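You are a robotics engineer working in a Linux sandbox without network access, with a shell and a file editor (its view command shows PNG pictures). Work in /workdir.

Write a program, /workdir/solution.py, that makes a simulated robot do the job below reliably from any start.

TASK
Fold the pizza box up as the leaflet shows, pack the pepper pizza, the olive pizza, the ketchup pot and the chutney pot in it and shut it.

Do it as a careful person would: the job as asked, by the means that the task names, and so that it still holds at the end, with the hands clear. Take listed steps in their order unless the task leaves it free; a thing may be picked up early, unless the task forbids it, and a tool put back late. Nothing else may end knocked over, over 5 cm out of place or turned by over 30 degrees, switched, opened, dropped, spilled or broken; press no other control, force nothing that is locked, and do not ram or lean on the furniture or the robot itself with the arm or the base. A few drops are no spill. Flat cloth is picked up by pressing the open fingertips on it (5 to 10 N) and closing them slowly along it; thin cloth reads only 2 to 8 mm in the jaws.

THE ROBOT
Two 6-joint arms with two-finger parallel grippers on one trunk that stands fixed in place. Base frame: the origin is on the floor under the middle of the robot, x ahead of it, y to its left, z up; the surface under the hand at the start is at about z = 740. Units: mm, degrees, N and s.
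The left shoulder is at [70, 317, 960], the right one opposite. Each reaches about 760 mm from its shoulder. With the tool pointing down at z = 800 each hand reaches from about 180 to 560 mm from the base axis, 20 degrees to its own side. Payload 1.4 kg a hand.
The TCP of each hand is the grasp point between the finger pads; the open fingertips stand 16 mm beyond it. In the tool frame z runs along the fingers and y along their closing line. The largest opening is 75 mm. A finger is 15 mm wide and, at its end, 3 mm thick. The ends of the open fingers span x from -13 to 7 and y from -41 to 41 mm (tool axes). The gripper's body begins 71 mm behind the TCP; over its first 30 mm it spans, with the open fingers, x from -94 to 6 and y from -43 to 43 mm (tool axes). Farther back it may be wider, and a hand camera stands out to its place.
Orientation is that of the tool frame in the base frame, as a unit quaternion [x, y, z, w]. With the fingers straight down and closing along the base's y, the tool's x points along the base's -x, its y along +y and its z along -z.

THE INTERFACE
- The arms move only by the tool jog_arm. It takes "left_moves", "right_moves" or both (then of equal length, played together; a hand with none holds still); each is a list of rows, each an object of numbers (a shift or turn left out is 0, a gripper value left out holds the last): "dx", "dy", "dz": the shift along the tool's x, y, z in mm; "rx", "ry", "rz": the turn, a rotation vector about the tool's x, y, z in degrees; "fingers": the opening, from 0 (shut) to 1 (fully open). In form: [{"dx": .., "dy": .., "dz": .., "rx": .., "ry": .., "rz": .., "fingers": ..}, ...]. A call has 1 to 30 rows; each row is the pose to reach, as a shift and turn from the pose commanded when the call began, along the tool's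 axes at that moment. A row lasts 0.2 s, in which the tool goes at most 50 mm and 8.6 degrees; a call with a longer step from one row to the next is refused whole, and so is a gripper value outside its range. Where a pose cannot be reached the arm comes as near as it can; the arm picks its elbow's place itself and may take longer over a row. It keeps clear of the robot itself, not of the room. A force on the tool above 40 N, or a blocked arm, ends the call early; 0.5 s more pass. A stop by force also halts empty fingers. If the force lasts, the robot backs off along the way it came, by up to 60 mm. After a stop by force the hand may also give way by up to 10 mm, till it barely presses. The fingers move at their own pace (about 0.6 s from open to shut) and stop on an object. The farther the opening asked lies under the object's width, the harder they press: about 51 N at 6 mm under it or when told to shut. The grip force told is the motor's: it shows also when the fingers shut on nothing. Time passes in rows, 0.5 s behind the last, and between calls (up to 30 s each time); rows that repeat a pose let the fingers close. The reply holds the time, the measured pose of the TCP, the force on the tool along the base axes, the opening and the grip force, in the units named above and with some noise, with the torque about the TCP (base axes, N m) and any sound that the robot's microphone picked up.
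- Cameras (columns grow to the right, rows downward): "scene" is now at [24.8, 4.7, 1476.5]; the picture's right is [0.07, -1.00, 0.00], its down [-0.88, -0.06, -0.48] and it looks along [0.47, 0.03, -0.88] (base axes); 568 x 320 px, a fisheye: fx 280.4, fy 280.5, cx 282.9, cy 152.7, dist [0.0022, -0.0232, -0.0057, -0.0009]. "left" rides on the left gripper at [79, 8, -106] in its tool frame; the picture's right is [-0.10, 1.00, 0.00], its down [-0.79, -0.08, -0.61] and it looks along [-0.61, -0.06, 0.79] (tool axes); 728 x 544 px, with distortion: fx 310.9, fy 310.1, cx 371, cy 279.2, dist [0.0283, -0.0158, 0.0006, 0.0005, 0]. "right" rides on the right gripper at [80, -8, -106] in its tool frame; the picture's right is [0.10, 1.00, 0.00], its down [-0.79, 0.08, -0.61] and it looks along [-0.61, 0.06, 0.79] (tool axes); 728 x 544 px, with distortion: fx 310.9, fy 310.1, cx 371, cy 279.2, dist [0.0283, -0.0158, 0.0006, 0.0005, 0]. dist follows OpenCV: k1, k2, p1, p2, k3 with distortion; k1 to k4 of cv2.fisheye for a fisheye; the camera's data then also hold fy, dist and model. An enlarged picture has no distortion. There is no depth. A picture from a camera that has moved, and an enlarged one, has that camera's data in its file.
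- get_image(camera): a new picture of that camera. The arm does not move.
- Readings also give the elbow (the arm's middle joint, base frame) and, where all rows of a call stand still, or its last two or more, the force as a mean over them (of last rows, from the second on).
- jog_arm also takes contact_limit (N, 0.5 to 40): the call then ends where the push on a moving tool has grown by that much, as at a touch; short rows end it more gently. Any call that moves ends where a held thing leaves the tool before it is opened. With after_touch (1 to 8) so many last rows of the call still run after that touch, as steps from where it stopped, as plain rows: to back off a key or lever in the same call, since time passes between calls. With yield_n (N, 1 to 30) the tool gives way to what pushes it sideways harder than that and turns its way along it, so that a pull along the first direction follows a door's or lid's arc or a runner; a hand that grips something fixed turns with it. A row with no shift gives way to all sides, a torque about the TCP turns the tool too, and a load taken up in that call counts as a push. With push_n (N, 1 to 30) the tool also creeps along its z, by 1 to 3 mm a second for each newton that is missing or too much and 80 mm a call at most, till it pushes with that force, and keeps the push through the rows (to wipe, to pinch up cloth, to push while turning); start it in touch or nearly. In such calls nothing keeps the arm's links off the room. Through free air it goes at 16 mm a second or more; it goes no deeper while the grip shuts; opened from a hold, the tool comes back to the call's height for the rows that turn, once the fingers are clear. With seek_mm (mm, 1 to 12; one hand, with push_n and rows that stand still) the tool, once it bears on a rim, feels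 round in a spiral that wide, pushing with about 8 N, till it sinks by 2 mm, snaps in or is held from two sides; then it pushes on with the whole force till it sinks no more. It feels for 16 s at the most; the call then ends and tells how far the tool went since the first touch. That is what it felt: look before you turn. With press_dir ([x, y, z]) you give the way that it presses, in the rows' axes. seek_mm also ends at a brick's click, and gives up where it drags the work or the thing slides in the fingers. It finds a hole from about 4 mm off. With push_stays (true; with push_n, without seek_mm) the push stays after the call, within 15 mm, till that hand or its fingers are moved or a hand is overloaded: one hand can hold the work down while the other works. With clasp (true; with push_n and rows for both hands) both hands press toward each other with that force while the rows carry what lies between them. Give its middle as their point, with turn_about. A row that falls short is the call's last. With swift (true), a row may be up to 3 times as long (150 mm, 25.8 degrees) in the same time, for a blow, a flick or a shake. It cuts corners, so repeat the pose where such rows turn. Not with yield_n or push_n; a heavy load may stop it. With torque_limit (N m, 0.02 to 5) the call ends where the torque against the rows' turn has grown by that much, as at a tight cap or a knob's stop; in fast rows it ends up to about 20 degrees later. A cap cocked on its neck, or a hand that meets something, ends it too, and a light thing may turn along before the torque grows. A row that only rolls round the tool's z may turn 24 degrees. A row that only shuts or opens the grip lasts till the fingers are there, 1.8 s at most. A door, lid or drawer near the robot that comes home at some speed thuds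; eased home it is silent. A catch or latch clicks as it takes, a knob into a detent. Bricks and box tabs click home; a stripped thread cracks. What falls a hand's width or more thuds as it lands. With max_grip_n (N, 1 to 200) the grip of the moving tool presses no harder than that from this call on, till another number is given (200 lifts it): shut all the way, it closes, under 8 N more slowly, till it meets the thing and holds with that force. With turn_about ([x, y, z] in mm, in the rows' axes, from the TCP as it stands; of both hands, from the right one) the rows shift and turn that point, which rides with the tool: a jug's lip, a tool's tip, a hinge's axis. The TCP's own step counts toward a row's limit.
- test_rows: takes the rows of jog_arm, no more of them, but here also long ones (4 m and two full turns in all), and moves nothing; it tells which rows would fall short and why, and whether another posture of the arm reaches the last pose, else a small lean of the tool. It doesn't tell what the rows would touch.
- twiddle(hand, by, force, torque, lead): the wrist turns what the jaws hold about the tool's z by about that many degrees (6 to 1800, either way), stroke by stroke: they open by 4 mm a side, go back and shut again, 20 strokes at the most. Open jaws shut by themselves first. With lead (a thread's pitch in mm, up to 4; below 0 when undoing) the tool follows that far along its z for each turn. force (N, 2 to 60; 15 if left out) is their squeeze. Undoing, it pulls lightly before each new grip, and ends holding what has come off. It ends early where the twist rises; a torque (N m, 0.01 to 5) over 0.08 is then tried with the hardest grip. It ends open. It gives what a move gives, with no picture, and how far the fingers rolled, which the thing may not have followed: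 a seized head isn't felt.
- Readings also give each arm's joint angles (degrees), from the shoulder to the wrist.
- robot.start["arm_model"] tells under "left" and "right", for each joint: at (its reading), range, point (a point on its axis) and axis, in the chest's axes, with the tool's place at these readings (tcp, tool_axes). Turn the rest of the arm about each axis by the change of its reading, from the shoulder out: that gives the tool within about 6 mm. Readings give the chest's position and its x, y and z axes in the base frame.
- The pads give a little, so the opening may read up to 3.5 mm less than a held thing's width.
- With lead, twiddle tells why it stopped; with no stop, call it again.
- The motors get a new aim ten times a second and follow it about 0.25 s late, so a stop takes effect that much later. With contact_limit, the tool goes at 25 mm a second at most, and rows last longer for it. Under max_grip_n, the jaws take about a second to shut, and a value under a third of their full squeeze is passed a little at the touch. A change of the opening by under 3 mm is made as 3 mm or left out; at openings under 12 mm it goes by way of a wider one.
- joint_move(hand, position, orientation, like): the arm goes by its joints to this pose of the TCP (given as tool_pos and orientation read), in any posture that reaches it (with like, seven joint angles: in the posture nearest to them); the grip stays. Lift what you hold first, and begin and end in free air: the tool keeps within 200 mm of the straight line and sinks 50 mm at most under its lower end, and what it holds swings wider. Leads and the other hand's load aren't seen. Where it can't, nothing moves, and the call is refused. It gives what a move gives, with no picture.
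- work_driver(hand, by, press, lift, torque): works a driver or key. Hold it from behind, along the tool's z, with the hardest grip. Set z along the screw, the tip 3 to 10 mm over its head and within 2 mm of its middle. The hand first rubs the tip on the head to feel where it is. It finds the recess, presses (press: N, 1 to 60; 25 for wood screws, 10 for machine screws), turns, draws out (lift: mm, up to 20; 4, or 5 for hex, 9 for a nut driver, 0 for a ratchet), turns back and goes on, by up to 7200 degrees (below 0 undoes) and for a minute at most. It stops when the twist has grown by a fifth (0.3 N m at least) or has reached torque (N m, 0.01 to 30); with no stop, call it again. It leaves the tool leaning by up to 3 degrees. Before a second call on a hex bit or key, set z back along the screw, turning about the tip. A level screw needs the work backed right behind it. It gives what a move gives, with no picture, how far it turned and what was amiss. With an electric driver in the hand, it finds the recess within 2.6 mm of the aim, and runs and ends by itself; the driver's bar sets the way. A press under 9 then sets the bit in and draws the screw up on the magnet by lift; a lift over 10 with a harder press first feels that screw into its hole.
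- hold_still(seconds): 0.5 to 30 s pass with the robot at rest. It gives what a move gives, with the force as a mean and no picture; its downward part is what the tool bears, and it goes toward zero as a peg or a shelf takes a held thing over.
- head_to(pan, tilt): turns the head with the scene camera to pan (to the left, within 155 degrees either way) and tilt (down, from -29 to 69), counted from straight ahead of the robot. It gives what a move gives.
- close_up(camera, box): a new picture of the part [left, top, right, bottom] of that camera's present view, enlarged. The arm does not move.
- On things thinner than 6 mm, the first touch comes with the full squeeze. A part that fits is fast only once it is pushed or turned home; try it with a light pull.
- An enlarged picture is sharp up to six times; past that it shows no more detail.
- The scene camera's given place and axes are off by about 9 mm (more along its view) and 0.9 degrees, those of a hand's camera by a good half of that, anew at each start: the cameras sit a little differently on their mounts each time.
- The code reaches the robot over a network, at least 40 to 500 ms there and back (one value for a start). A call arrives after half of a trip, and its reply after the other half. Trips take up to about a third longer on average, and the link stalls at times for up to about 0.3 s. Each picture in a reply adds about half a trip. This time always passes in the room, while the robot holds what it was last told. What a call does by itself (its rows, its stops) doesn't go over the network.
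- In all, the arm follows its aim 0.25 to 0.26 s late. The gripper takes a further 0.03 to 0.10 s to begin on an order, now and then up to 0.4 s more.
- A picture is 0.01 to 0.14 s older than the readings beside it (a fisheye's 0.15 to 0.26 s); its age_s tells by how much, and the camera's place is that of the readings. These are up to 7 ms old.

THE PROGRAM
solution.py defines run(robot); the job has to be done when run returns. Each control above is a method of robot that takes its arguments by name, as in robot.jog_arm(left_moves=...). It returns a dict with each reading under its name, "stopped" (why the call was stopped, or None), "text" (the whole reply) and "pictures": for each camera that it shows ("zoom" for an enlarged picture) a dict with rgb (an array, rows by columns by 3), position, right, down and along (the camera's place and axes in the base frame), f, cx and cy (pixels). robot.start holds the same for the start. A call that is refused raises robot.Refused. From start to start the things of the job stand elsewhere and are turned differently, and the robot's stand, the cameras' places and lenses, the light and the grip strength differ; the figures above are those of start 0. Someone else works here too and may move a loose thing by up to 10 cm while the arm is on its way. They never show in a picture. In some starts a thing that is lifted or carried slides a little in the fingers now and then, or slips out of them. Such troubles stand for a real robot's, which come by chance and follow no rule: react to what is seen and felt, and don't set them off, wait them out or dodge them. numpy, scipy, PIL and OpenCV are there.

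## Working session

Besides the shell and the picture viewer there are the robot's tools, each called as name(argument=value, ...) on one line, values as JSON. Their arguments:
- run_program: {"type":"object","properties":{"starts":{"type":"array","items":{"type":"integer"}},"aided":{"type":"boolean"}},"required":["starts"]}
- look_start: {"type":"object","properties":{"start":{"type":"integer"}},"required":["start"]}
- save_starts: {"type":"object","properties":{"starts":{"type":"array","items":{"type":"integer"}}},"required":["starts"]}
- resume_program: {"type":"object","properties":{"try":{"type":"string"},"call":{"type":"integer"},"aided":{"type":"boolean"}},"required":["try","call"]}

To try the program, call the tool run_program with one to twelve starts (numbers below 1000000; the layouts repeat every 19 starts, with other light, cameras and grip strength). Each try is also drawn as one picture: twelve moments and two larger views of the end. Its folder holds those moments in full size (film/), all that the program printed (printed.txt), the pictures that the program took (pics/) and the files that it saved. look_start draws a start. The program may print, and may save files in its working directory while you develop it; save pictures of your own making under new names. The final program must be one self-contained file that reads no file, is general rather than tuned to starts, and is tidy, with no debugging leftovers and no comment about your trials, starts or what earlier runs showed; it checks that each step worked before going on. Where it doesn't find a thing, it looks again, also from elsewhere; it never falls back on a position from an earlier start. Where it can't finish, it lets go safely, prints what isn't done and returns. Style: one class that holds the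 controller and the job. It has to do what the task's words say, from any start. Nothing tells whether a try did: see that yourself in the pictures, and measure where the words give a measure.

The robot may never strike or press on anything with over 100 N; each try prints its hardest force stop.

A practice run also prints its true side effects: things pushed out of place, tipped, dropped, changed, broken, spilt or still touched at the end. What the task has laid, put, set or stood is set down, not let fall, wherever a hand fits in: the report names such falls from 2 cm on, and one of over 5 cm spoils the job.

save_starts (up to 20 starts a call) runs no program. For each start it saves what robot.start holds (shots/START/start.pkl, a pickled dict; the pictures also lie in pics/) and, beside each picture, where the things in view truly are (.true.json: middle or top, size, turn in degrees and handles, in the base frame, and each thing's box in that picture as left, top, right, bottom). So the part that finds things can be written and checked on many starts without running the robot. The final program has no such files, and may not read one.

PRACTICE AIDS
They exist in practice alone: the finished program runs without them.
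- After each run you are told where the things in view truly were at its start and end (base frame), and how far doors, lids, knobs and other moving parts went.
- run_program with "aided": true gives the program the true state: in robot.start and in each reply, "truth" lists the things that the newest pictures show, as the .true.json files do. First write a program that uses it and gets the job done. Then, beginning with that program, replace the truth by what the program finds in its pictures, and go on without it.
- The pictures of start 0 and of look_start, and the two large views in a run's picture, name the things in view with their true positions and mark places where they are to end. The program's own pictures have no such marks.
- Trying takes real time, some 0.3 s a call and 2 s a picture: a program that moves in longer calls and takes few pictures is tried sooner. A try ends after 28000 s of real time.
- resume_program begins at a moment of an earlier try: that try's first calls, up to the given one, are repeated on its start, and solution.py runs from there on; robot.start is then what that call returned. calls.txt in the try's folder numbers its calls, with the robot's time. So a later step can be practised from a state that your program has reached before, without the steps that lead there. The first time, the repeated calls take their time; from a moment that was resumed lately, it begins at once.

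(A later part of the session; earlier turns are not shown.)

```bash
cd /workdir && cat src/a_head.py && cat src/c4_box.py
```

```text
"""Folds a pizza box from its flat blank, packs two pizzas and two pots into it and shuts it.

Lengths are mm and angles degrees. The box frame has its origin on the table under the middle of the
base, x toward the box's right side, y toward its lid and z up.
"""
import collections
import itertools
import re

import cv2
import numpy as np
from scipy.ndimage import grey_erosion, map_coordinates
from scipy.optimize import least_squares
from scipy.spatial.transform import Rotation

HANDS = ('left', 'right')
OTHER = {'left': 'right', 'right': 'left'}
TABLE = 740.0
X, Y, Z = np.eye(3)

# The arms: six joints each, the left one mirrored.
MIRROR = {'left': -1, 'right': 1}
JOINT_MIN = np.array([-148.0, -88, 24, -88, 2, -118])
JOINT_MAX = np.array([173.0, 118, 175, 88, 178, 118])
STIFFNESS = np.array([300.0, 380, 300, 13, 14, 11])  # N m / rad
UPPER_ARM, FOREARM, WRIST, ELBOW_BEND = 264.0, 252.3, 73.8, 13.77
WRIST_TO_TCP = np.array([44.0, 0, 166.5])
OPEN, TIP = 75.0, 16.0
PARKED = np.array([-75.0, 0, 95, 85, 90, 0])
PLATFORM = np.array([[-120.0, -395, 797], [167, 395, 885]])
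# Balls that fill a finger (x, y beyond its pad, z, radius) and the rest of the hand (x, y, z, radius).
FINGER_BALLS = np.array([[0, 3, 0, 4], [-18, 3, 0, 4], [-2, 7, -19, 8], [-36, 7, -19, 8], [-8, 14, -44, 14],
                         [-40, 14, -44, 14], [-72, 14, -44, 14], [-15, 16, -66, 20], [-72, 16, -66, 20.0]])
HAND_BALLS = np.array([[-44, 0, -88, 45], [-44, 0, -125, 38], [-44, 0, -166, 42], [82, 0, -115, 26],
                       [42, 0, -125, 16], [5, 0, -130, 16.0]])
LINK_RADII = np.array([46.0, 40, 42, 38, 38, 40, 48, 52, 45, 45])
# The further room that each ball needs between the two arms.
ARM_MARGINS = np.r_[np.zeros(2 * len(FINGER_BALLS) + len(HAND_BALLS)), 0, 0, 10, 10, 10, 10, 20, 25, 28, 28]


def mirrored(outline):
    return [(-x, y) for x, y in outline[::-1]]


def symmetric(half):
    return half + mirrored(half)


# The blank. Each panel: its parent, a point on its crease, the axis it folds about, its outline.
PANELS = {
    'base': (None, None, None, symmetric([(101.6, -96.6), (101.6, 96.6)])),
    'front wall': ('base', (0, -96.6), -X, symmetric([(102.4, -146.6), (102.4, -96.6)])),
    'wall top': ('front wall', (0, -146.6), -X, symmetric([(98, -153.3), (98, -146.6)])),
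    'inner wall': ('wall top', (0, -153.3), -X, symmetric(
        [(37.6, -199.3), (40.7, -202.6), (71.2, -202.6), (73.7, -199.3), (94.9, -199.3), (97.7, -153.3)])),
    'back wall': ('base', (0, 96.6), X, symmetric([(101.5, 96.6), (101.5, 146.7)])),
    'lid': ('back wall', (0, 146.7), X, symmetric([(97.1, 146.7), (97.1, 329.5)])),
    'flap': ('lid', (0, 329.5), X, symmetric([(92, 329.5), (80.3, 371.4)])),
}
SIDES = {'right': 1, 'left': -1}
for _side, _sign in SIDES.items():
    _flip = list if _sign > 0 else mirrored
    PANELS.update({
        f'{_side} side': ('base', (_sign * 101.6, 0), -_sign * Y, _flip(
            [(101.6, -93.1), (151.5, -93.1), (151.5, 93.1), (101.6, 93.1)])),
        f'{_side} front ear': (f'{_side} side', (0, -93.1), -X, _flip(
            [(104.8, -93.1), (104.8, -151.8), (138.3, -151.8), (148.8, -133), (148.8, -93.1)])),
        f'{_side} back ear': (f'{_side} side', (0, 93.1), X, _flip(
            [(105, 93.1), (149.2, 93.1), (149.2, 130), (139.3, 149.5), (105, 149.5)])),
        f'{_side} wing': ('lid', (_sign * 97.1, 0), -_sign * Y, _flip(
            [(97.1, 153), (104.8, 154.2), (112.9, 159.3), (122, 168.8), (131.2, 182), (139.3, 198.3),
             (139.3, 306), (97.1, 322.8)])),
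    })
SLOT = [(37.2, -92), (74.5, -92), (74.5, -87), (37.2, -87)]
CARD = 3.0
# How far each kind of panel is overbent, the angle at which it should then rest, and the least that will do.
BENDS = {'side': (157, 90, 86), 'flap': (116, 54, 42), 'wing': (170, 94, 92)}
# The angles that the front wall holds once its tabs are in their slots.
LOCKED = {'front wall': 90, 'wall top': 84, 'inner wall': 96, 'left front ear': 90, 'right front ear': 90, 'left side': 90, 'right side': 90}
# The steepest tilt of a hand that stands on the card.
TILT = 38.0
# What goes into the box, and where; the tray that it comes on.
PLACES = {'pepper pizza': (-24, 42), 'olive pizza': (-24, -30), 'ketchup pot': (59, 42), 'chutney pot': (59, -30)}
SIZES = {'pizza': (114, 52, 22), 'pot': (46, 46, 32), 'tray': (150, 300, 14)}
FLOOR = 4.0
# The least force by which a thing is held: a pizza keeps a dent from 7 N on.
GRIPS = {'pizza': 3.2, 'pot': 6.0}
TRIES = 7
HEAD_POSES = (-8, 62), (-14, 60), (-30, 58), (12, 58), (-8, 62)
# The least likeness by which a pizza or a pot is known in a picture.
LIKENESS = 0.3
LEANS = range(-30, 31, 10)
# The room that the folded box takes with its lid laid back.
OPEN_BOX = np.array([[-104.0, -99, 0], [104, 360, 53]])
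# The steps in x, y and turn by which slides of the box are planned.
LATTICE = np.array([20, 20, 7.5])
# What has to lie on the table.
BORNE = np.array([[-50, -50, 0], [50, -50, 0], [-50, 100, 0], [50, 100, 0], [0, 300, 0.0]])


def vec(*values):
    return np.array(values, float)


def unit(v):
    return v / (np.linalg.norm(v, axis=-1, keepdims=True) + 1e-12)


def turn(vector):
    """Rotation matrices of rotation vectors in degrees."""
    v = np.radians(np.asarray(vector, float))
    return Rotation.from_rotvec(v.reshape(-1, 3)).as_matrix().reshape(v.shape + (3,))


def turn_vector(matrix):
    return np.degrees(Rotation.from_matrix(matrix.reshape(-1, 3, 3)).as_rotvec()).reshape(matrix.shape[:-1])


def about(axis, angle):
    """Rotation matrices about the axis number 0, 1 or 2."""
    a = np.radians(angle)
    m = np.zeros(np.shape(a) + (3, 3))
    i, j = (axis + 1) % 3, (axis + 2) % 3
    m[..., axis, axis] = 1
    m[..., i, i] = m[..., j, j] = np.cos(a)
    m[..., j, i] = np.sin(a)
    m[..., i, j] = -m[..., j, i]
    return m


def apply(matrix, v):
    return (matrix @ np.asarray(v, float)[..., None])[..., 0]


def cos_sin(angle):
    return np.cos(np.radians(angle)), np.sin(np.radians(angle))


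def inside(outline, points):
    a = np.asarray(outline, float)
    b = np.roll(a, -1, 0)
    x, y = points[..., :1], points[..., 1:2]
    crossing = a[:, 0] + (y - a[:, 1]) * (b[:, 0] - a[:, 0]) / (b[:, 1] - a[:, 1] + 1e-12)
    return (((a[:, 1] > y) != (b[:, 1] > y)) & (x < crossing)).sum(-1) % 2 == 1


def box_distance(points, low, high):
    """Signed distance from an upright box."""
    d = np.maximum(low - points, points - high)
    return np.linalg.norm(np.maximum(d, 0), axis=-1) + np.minimum(d.max(-1), 0)


class Trouble(Exception):
    """A step did not work out."""


class PizzaBoxJob:
    """The controller of both arms and the job."""

    def __init__(self, robot):
        self.robot = robot
        self.reading = robot.start
        self.aim = {hand: self.read_pose(hand) for hand in HANDS}
        self.heard = ''
        self.adrift = {hand: True for hand in HANDS}
        self.opening = {hand: OPEN for hand in HANDS}
        self.offsets = {camera: np.zeros(6) for camera in HANDS + ('scene',)}
        self.trim = {hand: np.zeros(6) for hand in HANDS}
        self.mounts = {camera: np.zeros(6) for camera in HANDS + ('scene',)}
        self.random = np.random.default_rng(0)
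        self.palette = {}
        self.overview = self.table = self.box = None
        self.angles = {name: 0.0 for name in PANELS if name != 'base'}
        self.doubts = {name: 0.0 for name in self.angles}
        self.locked, self.home, self.undone = False, None, ['find the blank']
        self.sides = list(SIDES)
        self.tries = collections.Counter()
        self.shunned = []
        self.obstacles = {}
        self.things = {}
        self.borders = self.border_points()
        self.rim = [column[self.borders[3] == 0] for column in self.borders[:3]]
        self.outlines = [np.vstack([np.linspace(a, b, 1 + int(np.linalg.norm(a - b) / 40), endpoint=False) for a, b in zip(outline, np.roll(outline, -1, 0))])
                         for outline in (np.array(panel[3]) for panel in PANELS.values())]

    # ---------------------------------------------------------------- seeing how far the box is folded

    def box_maps(self, view):
        """What speaks for card at each pixel of a view; and its blue, its paleness and which pixels count."""
        pale, _, bright = self.colours(view)
        dark = cv2.morphologyEx(np.uint8(bright < -1.1), cv2.MORPH_OPEN, np.ones((7, 7)))
        seen = ~self.hidden(view) & (cv2.dilate(dark, np.ones((9, 9))) == 0)
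        floor = self.table_room(self.on_table(view, self.pixels(view), 0)) < 8
        card = np.float32((np.clip(pale, 0.15, 0.75) - 0.45) / 0.6 * (seen & ~floor))
        blue = cv2.GaussianBlur(np.log(view['rgb'][..., 2] + np.float32(20)), (0, 0), 1.0)
        return cv2.resize(card, None, fx=0.5, fy=0.5, interpolation=cv2.INTER_AREA), np.float32(np.dstack([blue, np.clip(pale / 0.3 - 0.8, 0, 1), seen]))

    def placed_panels(self, view, states):
        """The panels' axes and shifts in the room, and the camera's place in their frames, for some states of the box:
        four numbers of its pose, two of a tilt that stands for the error of a hand's camera, and the creases' angles."""
        origin, frame = self.box_frame(states[:, :4])
        pivot, tilt = view['position'] + 140 * view['axes'][:, 2], turn(states[:, 4:6] @ np.eye(2, 3))
        origin, frame = pivot + apply(tilt, origin - pivot), tilt @ frame
        axes, shifts = (np.stack(part, 1) for part in zip(*self.panel_frames(dict(zip(self.angles, states[:, 6:].T))).values()))
        axes, shifts = frame[:, None] @ axes, origin[:, None] + apply(frame[:, None], shifts)
        return axes, shifts, ((view['position'] - shifts)[..., None, :] @ axes)[..., 0, :]

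    def edge_evidence(self, view, image, borders, states, width):
        """For each state of the box and each point of its borders: the point on the face that the camera sees, its pixel,
        the way across the edge there, how much it counts, how sure an edge lies within about a width, and how far off."""
        panel, places, outward, crease = borders
        axes, shifts, eyes = self.placed_panels(view, states)
        faces = places + CARD / 2 * Z * np.sign(eyes[:, panel, 2:] - CARD / 2)
        points, inner, ahead = (shifts[:, panel] + apply(axes[:, panel], faces + step) for step in (0, -outward, np.cross(Z, outward)))
        pixels, depth = self.project(view, points)
        along = self.project(view, ahead)[0] - pixels
        across = unit(along)[..., ::-1] * [1, -1]
        facing = ((pixels - self.project(view, inner)[0]) * across).sum(-1) * depth / view['f'][0]
        across *= np.sign(facing)[..., None]
        folded = np.where(crease > 0, 0.5 * np.clip((abs(states[:, 5 + crease]) - 8) / 20, 0, 1), 1)
        weight = folded * np.minimum(np.linalg.norm(along, axis=-1), 1.6) * np.clip(6 * abs(facing), 0.3, 1) * (depth > 40)
        for number, outline in enumerate(self.outlines):
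            local, eye = (points - shifts[:, number, None]) @ axes[:, number] - CARD / 2 * Z, eyes[:, number, None]
            crossing = local[..., :2] + (eye - local)[..., :2] * local[..., 2:] / (local[..., 2:] - eye[..., 2:] + 1e-6)
            weight *= ~((local[..., 2] * np.sign(eye[..., 2]) < -2) & ((crossing > outline.min(0)) & (crossing < outline.max(0))).all(-1))

        offsets = np.linspace(-1, 1, 17) * max(2.2 * width, 8)
        line = np.float32(np.clip(pixels[..., None, :] + offsets[:, None] * across[..., None, :], -9, 9999)).reshape(len(states), -1, 2)
        blue, pale, seen = np.moveaxis(cv2.remap(image, line, None, cv2.INTER_LINEAR).reshape(*weight.shape, -1, 3), -1, 0)
        step = np.log1p(np.maximum(abs(blue[..., :-2] - blue[..., 2:]) - 0.012, 0) / 0.03) / 2.5
        polarity = np.where((blue[..., :-2] < blue[..., 2:]) & (crease == 0)[:, None], 0.3, 1)
        support = step ** 2 * polarity * pale[..., :-2] * seen[..., :-2] * seen[..., 2:] * np.exp(-(offsets[1:-1] / width) ** 2 / 2)
        total = support.sum(-1) + 1e-6
        return points, across, weight * seen[..., 8], total / (total + 0.25), support @ offsets[1:-1] / total

    def card_agreement(self, view, card, states):
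        """How well the box's outline in each state covers what looks like card."""
        axes, shifts, eyes = self.placed_panels(view, states)
        covered = np.zeros((len(states),) + card.shape, np.uint8)
        for number, outline in enumerate(self.outlines):
            face = shifts[:, number] + CARD * axes[:, number, :, 2] * (eyes[:, number, 2:] > CARD / 2)
            pixels = self.project(view, face[:, None] + outline @ axes[:, number, :, :2].transpose(0, 2, 1))[0]
            for mask, polygon in zip(covered, np.int32(np.clip(4 * pixels - 2, -3e4, 3e4))):
                cv2.fillPoly(mask, [polygon], 1, shift=3)
        return np.array([cv2.sumElems(cv2.bitwise_and(card, card, mask=mask))[0] for mask in covered])

    def fit_box(self, view, doubts, doubt=11.0):
        """The pose and the angles of the box that agree best with a view. The doubts tell by how much the angles
        of the creases may be off, twice that at most; the doubt tells how far the box may have moved."""
        card, image = self.box_maps(view)
        near = view['camera'] in HANDS
        expected = np.r_[self.box[:3], 0, 0, 0, list(self.angles.values())]
        spread = np.r_[doubt, doubt, min(doubt / 2.5, 20), (3, 1.2, 1.2) if near else (0.5, 0.1, 0.1), [max(doubts[name], 0.1) for name in self.angles]]
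        free = np.flatnonzero(spread > 0.4)
        lowest = np.maximum(expected[6:] - 2 * spread[6:], [-60 if name.endswith('ear') else -3 for name in self.angles])
        highest = np.minimum(expected[6:] + 2 * spread[6:], 135)
        states = self.random.normal(size=(48 + int(doubt ** 2 / 4), len(spread))) * np.r_[[0.5] * 3, [0] * 3, np.where(spread[6:] > 3, 1.1, 0)]
        states = expected + spread * states
        states[:, 6:] = np.clip(states[:, 6:], lowest, highest)
        states = np.vstack([expected, states[np.argsort(-self.card_agreement(view, card, states))[:47]]])
        borders = [column[::2] for column in self.borders]
        borders = [column[self.edge_evidence(view, image, borders, states[:24], 2)[2].any(0)] for column in borders]

        for width, keep in ((12, 48), (9, 48), (6, 48), (4, 14), (3, 14), (2.5, 5), (2, 5), (2, 1)):
            points, across, weight, sure, offset = self.edge_evidence(view, image, borders, states, width)
            scores = (weight * (sure - 0.2)).sum(1) - np.log1p(((states - expected) / spread) ** 2).sum(1)
            if keep < len(states):
                scores += self.card_agreement(view, card, states) / 25
            if keep == 1:
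                break
            best = np.argsort(-scores)[:keep]
            states, across, weight, offset = states[best], across[best], (weight * sure)[best] / (2 + width) ** 2, offset[best]
            probes = states[:, None] + np.vstack([0 * spread, 0.1 * np.eye(len(spread))[free]])
            axes, shifts, _ = self.placed_panels(view, probes.reshape(-1, len(spread)))
            pixels = self.project(view, shifts[:, borders[0]] + apply(axes[:, borders[0]], borders[1]))[0].reshape(keep, len(free) + 1, -1, 2)
            slopes = ((pixels[:, 1:] - pixels[:, :1]) * across[:, None]).sum(-1) / 0.1
            stiffness = 1 / (spread ** 2 + (states - expected) ** 2)[:, free]
            normal = slopes * weight[:, None] @ slopes.transpose(0, 2, 1) + np.eye(len(free)) * (stiffness + 0.003)[:, None]
            pull = apply(slopes, weight * offset) + stiffness * (expected - states)[:, free]
            states[:, free] += np.linalg.solve(normal, pull[..., None])[..., 0]
            states[:, 6:] = np.clip(states[:, 6:], lowest, highest)
        best = scores.argmax()
        return states[best, :4], dict(zip(self.angles, states[best, 6:])), (weight * sure)[best].sum() / (weight[best].sum() + 1) * 100
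```

```bash
cd /workdir && sed -n '/def look_from_above/,/def look_at_tray/p' src/j_job.py; cat mk.sh; cat dev/a1.py dev/a2.py dev/b1.py; cat src/x_dev.py
```

```text
    def look_from_above(self, place):
        """A picture of a place on the table from the hand that gets the best view of it."""
        count, views = 2000, []
        axes = turn(self.random.uniform(-45, 45, (count, 3)) * [1, 1, 0]) @ about(2, self.random.uniform(-180, 180, count)) @ np.diag([-1.0, 1, -1])
        away = self.random.uniform(260, 460, count)
        places = vec(*place[:2], TABLE) - apply(axes, vec(80, 0, -106) + away[:, None] * vec(-0.4, 0, 0.92))
        for hand in HANDS:
            q = self.solve(hand, places, axes)
            free = (self.joint_margin(hand, q) > 8) & (self.clearance(hand, q, OPEN) > 60) & (places[:, 2] > TABLE + 130)
            views += [(far - 500 * (tool @ vec(0.4, 0, -0.92))[2], hand, posture) for far, tool, posture in zip(away[free], axes[free], q[free])]
        if not views:
            raise Trouble('no hand can look there')
        _, hand, posture = min(views, key=lambda view: view[0])
        self.travel(hand, np.r_[posture, OPEN], rest=2)
        view = self.picture(hand)
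        self.park(hand)
        return view

    def glance(self, way, most=35):
        """Sees the box from the hand that is about to work on it. Believes a shift only up to so much."""
        view = self.picture(way['hand'])
        pose, angles, score = self.fit_box(view, self.doubts)
        if score < 62:
            pose, angles, score = max((pose, angles, score + 4), self.fit_box(view, self.doubts, 35), key=lambda fit: fit[2])
        if score < 48 or (abs(pose[:3] - self.box) > [35, 35, 14]).any():
            raise Trouble('the box is not as it was')
        self.angles.update({name: angles[name] for name, doubt in self.doubts.items() if doubt > 3})
        way['frame'] = np.clip(pose, np.r_[self.box, 0] - most, np.r_[self.box, 0] + most)
        self.set_box(way['frame'])

    def view_around(self, pose, reach):
        """A picture of the table around a pose, with the middle and the reach of a search in it."""
        return self.picture('scene', self.grid(pose, reach + 30, reach + 30, 20).reshape(-1, 3)), pose, reach

    def look_at_tray(self):
#!/bin/bash
# mk.sh experiment.py [state.pkl] : builds a development solution.py
cd /workdir; cat src/[a-w]*.py src/x_dev.py dev/base1.py > solution.py
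if [ -n "$2" ]; then python -c "
import base64,zlib,sys; print('BLOB=%r'%base64.b64encode(zlib.compress(open('$2','rb').read())).decode())" >> solution.py; else echo "BLOB=None" >> solution.py; fi
cat $1 >> solution.py; python -m py_compile solution.py
def run(robot):
    s=E(robot)
    if BLOB: s.restore(BLOB); s.get_ready=lambda:None
    try: s.do_job()
    except Exception:
        import traceback; s.log('CRASH',traceback.format_exc()); print('CRASH')
    s.log('END',s.undone[:1],s.final())
class F(E):
    def steps(s):
        st=super().steps()
        if STOP in ([x[0] for x in st if not x[1]]+[''])[0]: raise KeyboardInterrupt
        return st
STOP='nothing'
def run(robot):
    s=F(robot)
    if BLOB: s.restore(BLOB); s.get_ready=lambda:None
    try: s.do_job()
    except KeyboardInterrupt: pass
    except Exception:
        import traceback; s.log('CRASH',traceback.format_exc()); print('CRASH')
    s.log('END',s.undone[:1],s.final())
class F(E):
    def trial(s,way,name,dip=.2,twist=0,press=24,inward=0,shift=0,lean=None,squeeze=20,lift=3,pics=False,step=4,under=8):
        hand,flip,push,width=way['hand'],way['flip'],way['push'],way['width']; lean=way['lean'] if lean is None else lean
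        frame=s.box_frame(way['frame'])[1]; foothold=26.5; depth=0
        foot=way['hinge']+shift*Y+foothold*push+(CARD/2+6*abs(cos_sin(lean)[1]))*Z
        def pose(place,tilt,opening,press,lift,asked,inw=0):
            axes=about(2,twist)@s.tool_axes(push,-tilt,lean,flip)
            row=s.stroke(way,place,-press*Z+inw*push,opening,axes); q=s.stroke(way,place,opening=opening,axes=axes)[:6]
            row[:6]+=s.spring(hand,q,vec(0,-flip*opening/2,TIP),frame@axes@(-lift*Z)); return np.r_[row[:6],asked]
        out=[]
        def rep(t):
            a,b=s.felt(way),s.felt(dict(way,finger=-flip)); out.append(f"{t}:{a[0]:.0f},{a[2]:.1f}/{b[0]:.0f},{b[2]:.1f} F{s.force(hand)[2]:.0f} g{s.reading[hand+'_gripper_force']:.0f} R{s.tang().get('right wing',-9):.0f}")
        def pic():
            if pics: s.call('close_up',camera=hand,box=[330,150,530,350]); s.call('close_up',camera=hand,box=[220,110,520,410])
        tilt,opening=s.span(width,foothold,depth,0)
        s.settle(hand,pose(foot+8*Z,tilt,OPEN,0,0,OPEN)); s.move({hand:[pose(foot-3*Z,tilt,OPEN,0,0,OPEN)]},4); rep('t')
        foot=s.felt(way); trim=s.trim[hand]
        s.move({hand:[pose(foot,tilt-dip,OPEN,p,0,OPEN) for p in (10,press-2)]},6); s.bear_down(hand,pose(foot,tilt-dip,OPEN,press-2,0,OPEN),flip,press-2); rep('p')
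        s.move({hand:[pose(foot,tilt-dip,opening,press,0,opening-10,inward)]},6,rest=3,max_grip_n=squeeze); rep('s'); pic()
        slack=s.reading[hand+'_grip_width']-opening
        for part in ([[4],[8],[12],[16]] if pics else [np.arange(step,17,step)]):
            rows=[]
            for reached in part:
                tilt,opening=s.span(width,foothold,depth,reached); opening+=slack
                rows.append(pose(foot,tilt-dip*max(.6-reached/60,0),opening,press,lift,opening-under,inward))
            s.move({hand:rows},6,max_grip_n=squeeze); rep('u'); pic()
        foot=np.r_[s.felt(way)[:2],foot[2]]; opening=s.reading[hand+'_grip_width']
        s.move({hand:[pose(foot,1,opening,15,0,opening),pose(foot,1,opening+6,10,0,opening+6)]},6,max_grip_n=200); s.trim[hand]=trim
        s.move({hand:[pose(foot+h*Z,0,w,0,0,w) for h,w in ((8,opening+6),(25,OPEN))]},14,rest=2)
        print(name,' | '.join(out),file=s.res,flush=True); s.glance(way)
    def work(s):
        s.res=open('res.txt','w'); s.look(); s.undone=['x']; way,_=PizzaBoxJob.choose(s,s.straddle_options('right wing'),None,s.box[None],np.zeros(1))[2:]
        s.approach(way); print(way['lean'],way['flip'],s.joints('right'),file=s.res)
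        for k in TR:
            try: s.trial(way,str(k),**k)
            except Trouble as t: print(k,t,file=s.res); s.let_go(); s.approach(way)
TR=[dict(pics=True),dict(twist=5),dict(twist=-5),dict(press=31),dict(inward=6),dict(dip=-1.5),dict(dip=2),dict(shift=15),dict(lean=7),dict(squeeze=11),dict(squeeze=30,under=14),dict(lift=0),dict(lift=8),dict(step=2),dict()]
def run(robot):
    s=F(robot); s.restore(BLOB); s.get_ready=lambda:None
    try: s.do_job()
    except Exception:
        import traceback; print(traceback.format_exc())

import pickle, time, base64, zlib
np.set_printoptions(precision=1, suppress=True, linewidth=220)
SHORT={'lid flap':'flap','left lid wing':'left wing','right lid wing':'right wing'}
KNOWN={'mean force','time_s','tool_pos','orientation','contact_force','wrist_torque','grip_width','gripper_force','joint angles','elbow','chest position','chest axes','head pan, tilt','stopped','text','pictures','truth','arm_model'}
def ab(n): return ''.join(w[0] for w in n.split()).upper()
class Dev(PizzaBoxJob):
    SNAP=True
    def __init__(s, robot):
        s.T={}; s.calls=0; s.out=open('log.txt','w'); s.rec=[]; s.truth(robot.start); super().__init__(robot)
    def truth(s,r):
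        for t in r.get('truth',[]) or []: s.T[t['name']]=t
        s.seen=[t['name'] for t in r.get('truth',[]) or []]; s.when=getattr(s,'when',{}); s.when.update({SHORT.get(n[10:],n[10:]):s.calls for n in s.seen}); s.fresh=[n for n,c in s.when.items() if 0<=s.calls-c<3]
    def call(s,control,**kw):
        r=super().call(control,**kw); s.calls+=1; s.truth(r)
        if r.get('stopped'): s.log('STOPPED',r['stopped'][:70],[(r[h+'_contact_force'],s.in_box(s.fingertip(h))) for h in HANDS if h in r['stopped']] if s.box is not None else '')
        for k in r:
            if 'joints allow' not in k and k not in KNOWN and k.replace('left_','').replace('right_','') not in KNOWN and control not in('get_image','close_up'): s.log('KEY',control,k,str(r[k])[:150])
        return r
    def log(s,*a): print(f'[{s.calls} {s.reading["time_s"]:.0f}s]',*a,file=s.out,flush=True)
    def tang(s): return {SHORT.get(n[10:],n[10:]):t['now'] for n,t in s.T.items() if 'now' in t and n.startswith('pizza box')}
    def tbox(s): b=s.T.get('pizza box'); return vec(*b['centre'][:2],b['yaw']) if b else s.box
    def state(s): return ' '.join(f"{''.join(w[0] for w in n.split()).upper()}={a:.0f}" for n,a in s.tang().items() if abs(a-s.__dict__.setdefault('shown',{}).get(n,0))>1.5 and not s.shown.__setitem__(n,a))+f" box{s.tbox()}"+(f" tilt{s.T['pizza box']['tilt']}" if s.T.get('pizza box',{}).get('tilt') else '')
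    def st(s,tag,h,finger=0):
        fr=s.box_frame()[1]; s.log(tag,h[0],'tip',s.in_box(s.fingertip(h,finger)),'F',s.force(h)@fr,'lag',(s.aimed_joints(h)-s.joints(h))[3:],'w',s.reading[h+'_grip_width'],'g',s.reading[h+'_gripper_force'],s.state())
    def snap(s,P=(0,0,20),n=62):
        if not s.SNAP: return
        u=np.clip(s.project(s.placed(s.overview),s.in_room([P]))[0][0],[n,n],[568-n,320-n]); s.call('close_up',camera='scene',box=[int(x) for x in(u[0]-n,u[1]-n,u[0]+n,u[1]+n)]); s.log('snap')
    def keep(s):
        s.rec.append((s.calls,s.tbox(),s.tang(),{h:s.joints(h) for h in HANDS},dict(s.opening))); pickle.dump(s.rec,open('rec.pkl','wb'))
    def save(s,tag):
        d={k:v for k,v in s.__dict__.items() if k not in('robot','out','rim','borders','reading','rec','picture','checkpoint','get_ready')}; d['reading']={k:v for k,v in s.reading.items() if k not in('pictures','text','truth','arm_model')}
        pickle.dump(d,open(f'state_{tag}.pkl','wb')); s.log('SAVED',tag,'call',s.calls)
    def restore(s,blob):
        d=pickle.loads(zlib.decompress(base64.b64decode(blob))); s.__dict__.update(d); s.adrift={h:True for h in HANDS}
    def route(s,h,goal,opening):
        t=time.process_time()
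        try: return super().route(h,goal,opening)
        finally:
            if time.process_time()-t>1.5: s.log('route cpu',h,round(time.process_time()-t,1),s.clearance(h,np.array([s.aimed_joints(h),goal]),opening),s.aimed_joints(h),goal)
    def move(s,w,*a,**k):
        import sys
        f=sys._getframe(1)
        while f.f_code.co_name in('go','fold','push_up','meet_edge'): f=f.f_back
        name=f.f_code.co_name
        try: return super().move(w,*a,**k)
        finally:
            if name not in('settle','travel','get_ready','bear_down','let_up') and s.box is not None:
                h=list(w)[0]; way=f.f_locals.get('way') or {}; s.st(f'{name}:{f.f_lineno-f.f_code.co_firstlineno}',h,way.get('finger',0))
    def final(s): s.shown={}; return s.state()
    def settle(s,h,goal,*a):
        super().settle(h,goal,*a); e=s.pose(h)[0]-s.chain(h,goal[:6])[0]
        if np.linalg.norm(e)>3: s.log('UNSETTLED',h,e@s.box_frame()[1],'q',s.joints(h),'lack',goal[:6]-s.joints(h),'trim',s.trim[h],'F',s.force(h))
```

```bash
cd /workdir && cat src/e_fold.py | sed -n 1,110p; ls runs | tail -30
```

```text
    # ---------------------------------------------------------------- strokes

    def on_panel(self, name, point, **changes):
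        """Where a point of the flat blank lies in the box frame, with some creases at other angles."""
        angles = dict(self.angles, **{key.replace('_', ' '): value for key, value in changes.items()})
        axes, shift = self.panel_frames(angles)[name]
        return shift + axes @ vec(*point)

    def stroke(self, way, place, force=(0, 0, 0), opening=None, axes=None):
        """The waypoint for the working fingertip of an option at a place in the box frame, or in the option's own."""
        origin, frame = self.box_frame(way.get('frame'))
        return self.waypoint(way['hand'], origin + frame @ place, frame @ (way['axes'][0] if axes is None else axes),
                             way['opening'] if opening is None else opening, way['finger'], frame @ vec(*force))

    def felt(self, way):
        """Where the working fingertip is, in the box frame."""
        origin, frame = self.box_frame(way.get('frame'))
        return (self.fingertip(way['hand'], way['finger']) - origin) @ frame

    def touch_down(self, way, rows):
        """Goes down row by row till the fingertip bears on something. Gives its place and the force on it."""
        hand = way['hand']
        for row in rows:
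            self.move({hand: [row]}, 5)
            if self.force(hand)[2] > 10:
                break
        return self.felt(way), max(self.force(hand)[2], 0)

    def press(self, hold, push=(0, 0, 0)):
        """Presses the base on the table, bracing it against a push."""
        hand, spot = hold['hand'], hold['spot']
        self.settle(hand, self.stroke(hold, spot + 10 * Z))
        spot, borne = self.touch_down(hold, [self.stroke(hold, spot + height * Z) for height in (1, -3)])
        force = -(24 - borne / 2) * Z - push
        self.move({hand: [self.stroke(hold, spot, share * force) for share in (0.33, 0.67, 1)]}, 8)
        self.bear_down(hand, self.stroke(hold, spot, force), 0, 23)

    def let_up(self, hold):
        spot = self.felt(hold)
        self.move({hold['hand']: [self.stroke(hold, spot, -6 * Z), self.stroke(hold, spot + 8 * Z), self.stroke(hold, spot + 68 * Z)]}, 20)

    def ear_pose(self, ear, flip, lean, angle, side):
        """The place between the fingertips and the tool's axes that hold an ear at these angles of its own and of its side."""
        sign, end = SIDES[ear.split()[0]], 1 if 'back' in ear else -1
        axes, shift = self.panel_frames({**self.angles, ear: angle, PANELS[ear][0]: side})[ear]
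        grasp = np.stack([flip * end * Y, np.cross(-sign * X, flip * end * Y), -sign * X], 1) @ about(1, -flip * lean)
        return shift + axes @ vec(sign * 131, end * (93.1 + 40 - lean / 8), CARD / 2), axes @ grasp

    def ear_options(self, ear):
        """Ways to take an ear from above and turn it in, all the way or a part of it."""
        options, start = [], self.angles[ear]
        grasps = [(1, 0), (1, 14), (1, 28), (-1, -24), (-1, -12), (-1, 0), (-1, 12), (-1, 24)]
        extents = (145, 0), (132, 0.6), (100, 2.8), (80, 3.2)
        for (flip, lean), askew, (most, cost) in itertools.product(grasps, (0, 24), extents):
            if most > 100 or start < 30:
                above = self.ear_pose(ear, flip, lean, start, 86)[0] + 50 * Z
                places, axes = zip(*[self.ear_pose(ear, flip, lean, angle, 86) for angle in np.linspace(start + askew, most, 5)])
                options.append(self.option(np.array([axes[0], *axes]), [above, *places], 44, cost=cost + (lean / 40) ** 2 + askew / 80,
                                           flip=flip, lean=lean, most=most, askew=askew))
        return options

    def fold_ear(self, way, ear):
        hand, side, most = way['hand'], self.angles[PANELS[ear][0]], way['most']

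        def hold(angle, side, opening, height=0.0, askew=0.0):
            place = self.ear_pose(ear, way['flip'], way['lean'], angle, side)[0]
            axes = self.ear_pose(ear, way['flip'], way['lean'], angle + askew, side)[1]
            return self.stroke(way, place + height * Z, opening=opening, axes=axes)

        start, upright = self.angles[ear], np.clip(side, 84, 88)
        self.settle(hand, hold(start, side, 44, 30, way['askew']))
        self.move({hand: [hold(start, side, 44, 0, way['askew']), hold(start, side, 16, 0, way['askew']),
                          hold(start + way['askew'], upright, 0)]}, 10, rest=4, max_grip_n=25)
        start += way['askew']
        self.expect_between(ear, start - 30, 98)
        for part in np.array_split(np.linspace(start, most, 24), 3):
            self.move({hand: [hold(angle, upright, 0) for angle in part]}, 12)
        held, reached = 1.2 < self.reading[hand + '_grip_width'] < 5, most
        if 100 < most < 145:
            onward = np.linspace(most, 147 - 3.5 * way['flip'], 5)
            pushes = [hold(angle, upright, 13, askew=most - angle) for angle in onward]
            self.move({hand: [hold(most, upright, 13)] * 3 + pushes}, 8)
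            reached = 145
        self.call('hold_still', seconds=12 if most > 100 else 5)
        rest = 0.62 * reached
        if held:
            self.expect(9, **{ear: max(0.6 * reached - 2, start)})
        self.doubts[PANELS[ear][0]] = 0 if self.locked else 6
        self.move({hand: [hold(angle, upright, 13 * (reached > most)) for angle in np.linspace(most, rest, 10)] + [hold(rest, upright, 30)] * 3 + [hold(rest, upright, 30, 55)]}, 15)

    def front_options(self):
        """Ways to raise the front wall with one finger and to fold its inner wall over with the other."""
        path = [(-210, 60, 32), (-199, 0, 10), (-199, 0, 32), (-115, 70, 32), (-180, 30, 40), (-112, 50, 40), (-112, 32, 23), (-122, 12, 0), (-122, 75, 0)]
        return [self.option([self.tool_axes(Y, back, lean, flip) for _, _, back in path], [(x, y, z) for y, z, _ in path], OPEN, -flip,
                            (lean / 35) ** 2 + abs(x) / 100, x=x, lean=lean, flip=flip)
                for x, lean, flip in itertools.product((-20, 0, 20), (-26, -13, 0, 13, 26), (1, -1))]

    def lift_front(self, way, push):
        """Bends the flat front wall up a little by its edge, then gets a fingertip under it and swings it up."""
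        hand, low = way['hand'], 5 * abs(cos_sin(way['lean'])[1])

        def hook(back, angle, radius, push=0.0, lift=0.0, height=0.0):
            c, s = cos_sin(angle)
            place = vec(way['x'], -96.6 - radius * c, radius * s + low + height)
            return self.stroke(way, place, (0, push * c + lift * s, lift * c - push * s), axes=self.tool_axes(Y, back, way['lean'], way['flip']))

        def meet_edge(back, push, down):
            self.settle(hand, hook(back, 0, 114, height=8))
            self.move({hand: [hook(back, 0, 111, height=-3)]}, 4)
090_start78
091_start32
091_start35
091_start39
091_start46
091_start49
091_start56
091_start60
091_start61
091_start69
091_start71
091_start72
091_start74
092_start49
093_start49
094_start49
095_start49
096_start74
097_start100
097_start101
097_start102
097_start103
097_start104
097_start105
097_start106
097_start107
097_start108
097_start109
097_start110
097_start111
```

```bash
cd /workdir && cat dev/base1.py; cat tmp/g; grep -n "shut_lid\|shut" runs/091_start39/log.txt | cut -c1-230 | tail -22; echo; grep -n "shut_lid\|shut" runs/091_start71/log.txt | cut -c1-230 | tail -22
```

```text
class E(Dev):
    """aided runs log the truth beside what the program sees (USE=2), or let it stand in (USE=0); views are recorded"""
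    USE=2; zero=None; last='ready'
    def fake(s): return type(s.robot).__name__=='Fake'
    def aided(s): return 'pizza box' in s.T
    def note(s,tag,*a):
        def f(x):
            if isinstance(x,dict): return x['hand'][0]+str({k:(np.round(v,1).tolist() if k=='spot' else v) for k,v in x.items() if k in('flip','lean','x','most','askew','back','spot','side')})
            return np.round(x,2) if x is not None else ''
        s.log(tag,s.undone[0],*map(f,a),'box',s.box,'cpu',round(time.process_time()))
    def arrange(s,*a):
        r=super().arrange(*a); s.note('plan',*r); return r
    def slide(s,goal): s.note('slide',goal); super().slide(goal)
    def draw_tray(s,goal): s.note('tray',goal); super().draw_tray(goal)
    def carry(s,n,way,goal):
        s.note('plan',way); r=super().carry(n,way,goal); s.log('KEPT' if r else 'LOST',n); return r
    def steps(s): s.checkpoint(''); return super().steps()
    def checkpoint(s,what):
        what=s.undone[0]; s.log('LOOKED',what,s.final(),'SEEN',' '.join(f"{ab(n)}{a:.0f}" for n,a in s.angles.items() if abs(a)>3)); s.save(str(s.calls)+'_'+what.replace(' ','_'))
    def let_go(s):
        import sys; s.log('TROUBLE',repr(sys.exc_info()[1])); super().let_go()
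    def mapped(s,n):
        t=s.T[n]; z=s.zero or (s.box,s.box); p=s.absolute(s.relative(vec(*t['centre'][:2],t['yaw']),z[0]),z[1]); return p
    def calibrate(s):
        super().calibrate()
        if s.aided(): s.zero=(s.tbox(),s.box.copy())
        s.log('calibrated',s.box-s.tbox())
    def view_of(s,camera,raw):
        v=super().view_of(camera,raw); v['call']=s.calls; return v
    def record(s,kind,view,**k):
        if s.fake(): return
        s.recs=getattr(s,'recs',0)+1
        st={a:getattr(s,a) for a in('box','angles','doubts','things','obstacles','table','palette','opening','offsets','mounts','locked')}
        png=cv2.imencode('.png',view['rgb'])[1]
        pickle.dump(dict(kind=kind,undone=s.undone[0],view={a:b for a,b in view.items() if a!='rgb'},png=png,state=st,q={h:s.joints(h) for h in HANDS},fresh=s.fresh,
            tbox=s.mapped('pizza box') if s.aided() else s.box,tang=s.tang(),tthings={n:s.mapped(n) for n in list(PLACES)+['serving tray'] if n in s.T},**k),open(f'rec_{s.calls:04d}_{s.recs:03d}.pkl','wb'))
    def fit_box(s,view,doubts,doubt=11.):
        if s.fake(): return np.r_[s.box[:3],0],dict(s.angles),90
        if view.get('recorded') is None: s.record('box',view,doubt=doubt); view['recorded']=s.recs
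        q,B,sc=super().fit_box(view,doubts,doubt)
        if not s.aided(): s.log('fit',view['recorded'],view['camera'],doubt,q-np.r_[s.box,0],{ab(n):round(B[n]) for n in B if doubts[n]>3},round(sc)); return q,B,sc
        p=s.mapped('pizza box'); p[2]=s.box[2]+(p[2]-s.box[2]+180)%360-180
        A={**s.angles,**{n:a for n,a in s.tang().items() if n in s.fresh}}
        bad={ab(n):(round(A[n]),round(B[n])) for n in A if n in s.fresh and doubts[n]>3 and abs(A[n]-B[n])>9}
        miss=bad or (abs(q[:3]-p)>[10,10,4]).any(); s.log('MISS' if miss else 'fit',view['recorded'],view['camera'],doubt,q-np.r_[p,0],{ab(n):round(B[n]-A[n]) for n in A if doubts[n]>3},bad,round(sc))
        return (np.r_[p,0],A,90) if s.USE==0 else (q,B,sc)
    def find_thing(s,view,n,*a):
        p,sc=super().find_thing(view,n,*a)
        if view.get('recorded') is None: s.record('thing',view,name=n,args=a); view['recorded']=s.recs
        if sc>.2: s.log('thing',view['recorded'],view['camera'],n,round(float(sc),2),(p-s.mapped(n))[:2] if n in s.T else p)
        return p,sc
    def find_tray(s,view,*a):
        p,sc=super().find_tray(view,*a); s.log('tray seen',view['camera'],round(float(sc),2),(p-s.mapped('serving tray'))[:2] if 'serving tray' in s.T and s.zero else p); return p,sc
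    def sight(s,h,n): return s.things[n] if s.fake() else super().sight(h,n)
    def look_at_things(s):
        if not(s.fake() and len(s.things)>1): super().look_at_things()
#!/bin/bash
# g RUN_startN from to [egrep pattern] : compact log between call numbers
awk -v a=$2 -v b=$3 '{n=substr($1,2)+0; if(n>=a&&n<=b) print}' /workdir/runs/$1/log.txt | grep -v -e '   B' -e '^\[[0-9 s]*\] KEY jog_arm stopped' -e 'stops so far' -e '] snap' -e '] SAVED' -e '   outer' | grep -E "${4:-.}" | sed -E 's/^\[([0-9]+) [0-9]+s\]/\1/; s/ tip / /; s/np.float64//g; s/array//g; s/; the commanded pose is now the measured one//; s/, approached as far as the arm can//; s/ lag \[[^]]*\]//; s/\[ +/[/g; s/ +/ /g; s/\. / /g; s/\.\]/]/g; s/ cpu [0-9]+//; s/stopped in row//; s/ \(1 is at the shoulder\)//' | cut -c1-${5:-170}
654:[1026 2017s] plan shut the lid l{'x': 0, 'lean': -20, 'flip': 1, 'back': -36} r{'spot': [0.0, 107.0, 0.0], 'lean': 0, 'flip': 1} box [418.8 -37.1 163.4] cpu 200
656:[1037 2036s] shut_lid:21 l tip [  3.7 185.1 199.2] F [ 0.5 -0.   3.6] lag [-2.1  0.  -0.3] w 72.6 g 0.0  box[418. -35. 164.]
657:[1038 2041s] shut_lid:22 l tip [  0.4   9.2 186.3] F [-8.9  1.9 -0.7] lag [-1.8 -0.6 -0.9] w 72.6 g 0.2 L=52 box[418. -35. 164.]
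658:[1039 2044s] shut_lid:23 l tip [  1.6 -37.9 148.1] F [0.5 0.1 3. ] lag [-2.3 -0.4 -0.9] w 72.6 g 0.3 L=61 box[418. -35. 164.]
659:[1040 2046s] shut_lid:24 l tip [  0.  -47.2 109.3] F [ 5.9 -1.8 -0.1] lag [ 0.   1.  -0.7] w 72.6 g 0.9 L=69 box[418. -35. 164.]
664:[1050 2062s] shut_lid:35 l tip [ 1.  -8.8 90.3] F [ 8.8 -5.4  1.5] lag [-2.4 -2.2  0.9] w 72.8 g 0.3 BW=86 L=77 F=76 box[417. -40. 163.]
665:[1051 2064s] shut_lid:36 l tip [ 0.9  7.8 90.4] F [-2.4 -3.9  2. ] lag [-4.  -4.1  1.5] w 72.8 g 1.9 F=112 box[417. -40. 163.]
666:[1052 2066s] shut_lid:37 l tip [ 0.7  5.7 78.1] F [ 0.6 -4.   4.4] lag [-3.7 -4.7  1.1] w 73.0 g 2.4 L=81 box[417. -40. 163.]
667:[1053 2067s] shut_lid:38 l tip [ 0.3  2.3 72.2] F [-2.3 -1.8  2.2] lag [-2.9 -4.   0.8] w 72.8 g 1.3 L=85 box[417. -40. 163.]
668:[1054 2070s] shut_lid:39 l tip [ -2.4 -14.   69.4] F [-0.2  1.5 -2.2] lag [ 0.2  1.9 -1.4] w 72.6 g 0.0 F=91 box[418. -39. 163.]
669:[1055 2071s] shut_lid:40 l tip [ -0.1 -15.3  71.3] F [ 7.7 -3.6  0.2] lag [0.9 1.5 0.1] w 72.6 g 0.0  box[418. -38. 163.]
670:[1056 2073s] shut_lid:41 l tip [  5.6 -24.8  50.2] F [ 8.9 -3.5  2. ] lag [-0.1  0.1 -0.2] w 72.6 g 0.2 BW=88 L=93 F=87 box[418. -38. 163.]
671:[1057 2076s] shut_lid:42 l tip [ -0.2 -22.1 121.1] F [-0.9  0.  -4.1] lag [-0.3  0.3 -0.1] w 72.6 g 0.0  box[418. -38. 163.]
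675:[1063 2086s] LOOKED shut the lid FW=90 RFE=90 RS=90 WT=81 IW=98 LFE=90 BW=88 LS=90 LBE=90 L=94 LW=97 F=86 RBE=90 RW=97 box[418. -38. 163.] SEEN FW90 WT84 IW96 BW86 L95 F87 RS90 RFE90 RBE85 RW97 LS90 LFE90 LBE83 LW98
676:[1063 2086s] SAVED 1063_shut_the_lid call 1063

612:[922 1801s] plan shut the lid l{'x': 0, 'lean': -10, 'flip': 1, 'back': -36} r{'spot': [0.0, 107.0, 0.0], 'lean': 0, 'flip': 1} box [357.5 -64.1 166.3] cpu 196
614:[928 1815s] shut_lid:21 l tip [ -0.7 192.3 194.6] F [-10.4   8.7   2. ] lag [ 0.2 -0.2  0.1] w 72.6 g 0.1  box[357. -64. 167.]
615:[929 1820s] shut_lid:22 l tip [ -1.5  11.4 188.7] F [-7.9  3.1  0.4] lag [ 0.8 -0.2 -0.9] w 72.6 g 0.6 L=50 box[357. -64. 167.]
616:[930 1823s] shut_lid:23 l tip [ -1.7 -36.9 149.9] F [2.  1.4 3.1] lag [ 0.8 -0.  -0.8] w 72.6 g 0.1 L=60 box[357. -64. 167.]
617:[931 1825s] shut_lid:24 l tip [ -5.6 -43.6 111. ] F [ 7.  -3.5  0.4] lag [2.6 1.4 0. ] w 72.6 g 0.1 L=66 box[357. -64. 167.]
622:[942 1842s] shut_lid:35 l tip [-4.9 -7.5 91.2] F [ 5.1 -5.6  2.2] lag [-0.8 -2.1  0.7] w 72.9 g 0.8 BW=86 F=80 L=76 box[357. -70. 166.]
623:[943 1844s] shut_lid:36 l tip [-5.  11.  92.4] F [ 5.9 -8.1  2.9] lag [-3.  -3.9  1.1] w 73.2 g 2.5 F=117 box[357. -70. 166.]
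624:[944 1846s] shut_lid:37 l tip [-6.2  7.2 77.9] F [-4.5 -0.8  2.5] lag [-2.5 -4.5  0.5] w 73.2 g 2.4 F=114 L=81 box[357. -70. 166.]
625:[945 1847s] shut_lid:38 l tip [-5.9  4.2 71.7] F [-7.8  1.9 -0.6] lag [-1.7 -3.6  0.1] w 72.9 g 1.2 L=85 box[357. -71. 166.]
626:[946 1850s] shut_lid:39 l tip [ -6.  -13.6  70.2] F [ 1.2  0.1 -1. ] lag [ 2.6  1.3 -1.3] w 72.6 g 0.0 F=91 box[357. -68. 166.]
627:[947 1851s] shut_lid:40 l tip [-10.2  -8.5  73.9] F [ 6.7 -4.2  0.7] lag [4.2 2.  0.3] w 72.6 g 0.3 L=82 box[357. -68. 166.]
628:[948 1853s] shut_lid:41 l tip [ -3.2 -19.1  52.7] F [ 5.6 -3.2  2.3] lag [ 1.9  0.8 -0.5] w 72.6 g 0.0 BW=88 F=88 L=92 box[357. -68. 166.]
629:[949 1855s] shut_lid:42 l tip [ -3.7 -16.9 121.4] F [-0.8 -0.2 -2.5] lag [ 2.3  0.5 -0.3] w 72.6 g 0.2  box[357. -68. 166.]
632:[955 1866s] LOOKED shut the lid FW=90 WT=82 RS=89 RFE=90 IW=97 LS=89 LFE=90 BW=88 RBE=90 LBE=90 RW=98 F=87 L=92 LW=98 box[358. -67. 166.] SEEN FW90 WT84 IW96 BW87 L91 F95 RS90 RFE90 RBE84 RW98 LS90 LFE90 LBE83 LW99
633:[955 1866s] SAVED 955_shut_the_lid call 955
```

```bash
cd /workdir && sed -n 1195,1232p runs/097_start101/calls.txt | cut -c1-200; ls runs/097_start101 runs/097_start101/film; cat runs/097_start101/printed.txt
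```

```text
1195 2163.4 s close_up
1196 2164.5 s joint_move
1197 2171.1 s jog_arm
1198 2171.2 s get_image
1199 2172.6 s jog_arm
1200 2173.3 s jog_arm
1201 2174.1 s jog_arm
1202 2175.5 s jog_arm
1203 2179.3 s jog_arm
1204 2181.8 s jog_arm
1205 2184.3 s jog_arm
1206 2184.3 s get_image
1207 2187.4 s jog_arm
1208 2188.6 s jog_arm
1209 2190.3 s jog_arm
1210 2195.5 s jog_arm
1211 2195.6 s close_up
1212 2197.7 s close_up
1213 2201.2 s close_up
1214 2206.8 s jog_arm
1215 2206.9 s get_image
1216 2208.2 s jog_arm
1217 2209.0 s jog_arm
1218 2210.8 s jog_arm
1219 2213.2 s jog_arm
1220 2217.4 s jog_arm
1221 2219.4 s jog_arm
1222 2220.2 s joint_move
1223 2225.2 s jog_arm
1224 2225.2 s close_up
1225 2227.1 s close_up
1226 2228.2 s joint_move
1227 2233.5 s jog_arm
1228 2233.6 s get_image
1229 2234.7 s jog_arm
1230 2235.5 s jog_arm
1231 2236.3 s jog_arm
1232 2237.0 s jog_arm
runs/097_start101:
calls.txt
film
film.png
pics
printed.txt
solution.py

runs/097_start101/film:
00_0s.png
01_52s.png
02_115s.png
03_200s.png
04_312s.png
05_507s.png
06_789s.png
07_976s.png
08_1209s.png
09_1488s.png
10_1937s.png
11_2361s.png
shut the lid: the box is not as it was
shut the lid: the box is not as it was
shut the lid: the box is not as it was
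put the tray back: the tray is not where it was
put the tray back: the tray is not where it was
put the tray back: the tray is not where it was
put the tray back: the tray is not where it was
Not done: put the tray back; shut the lid; press the lid home
```

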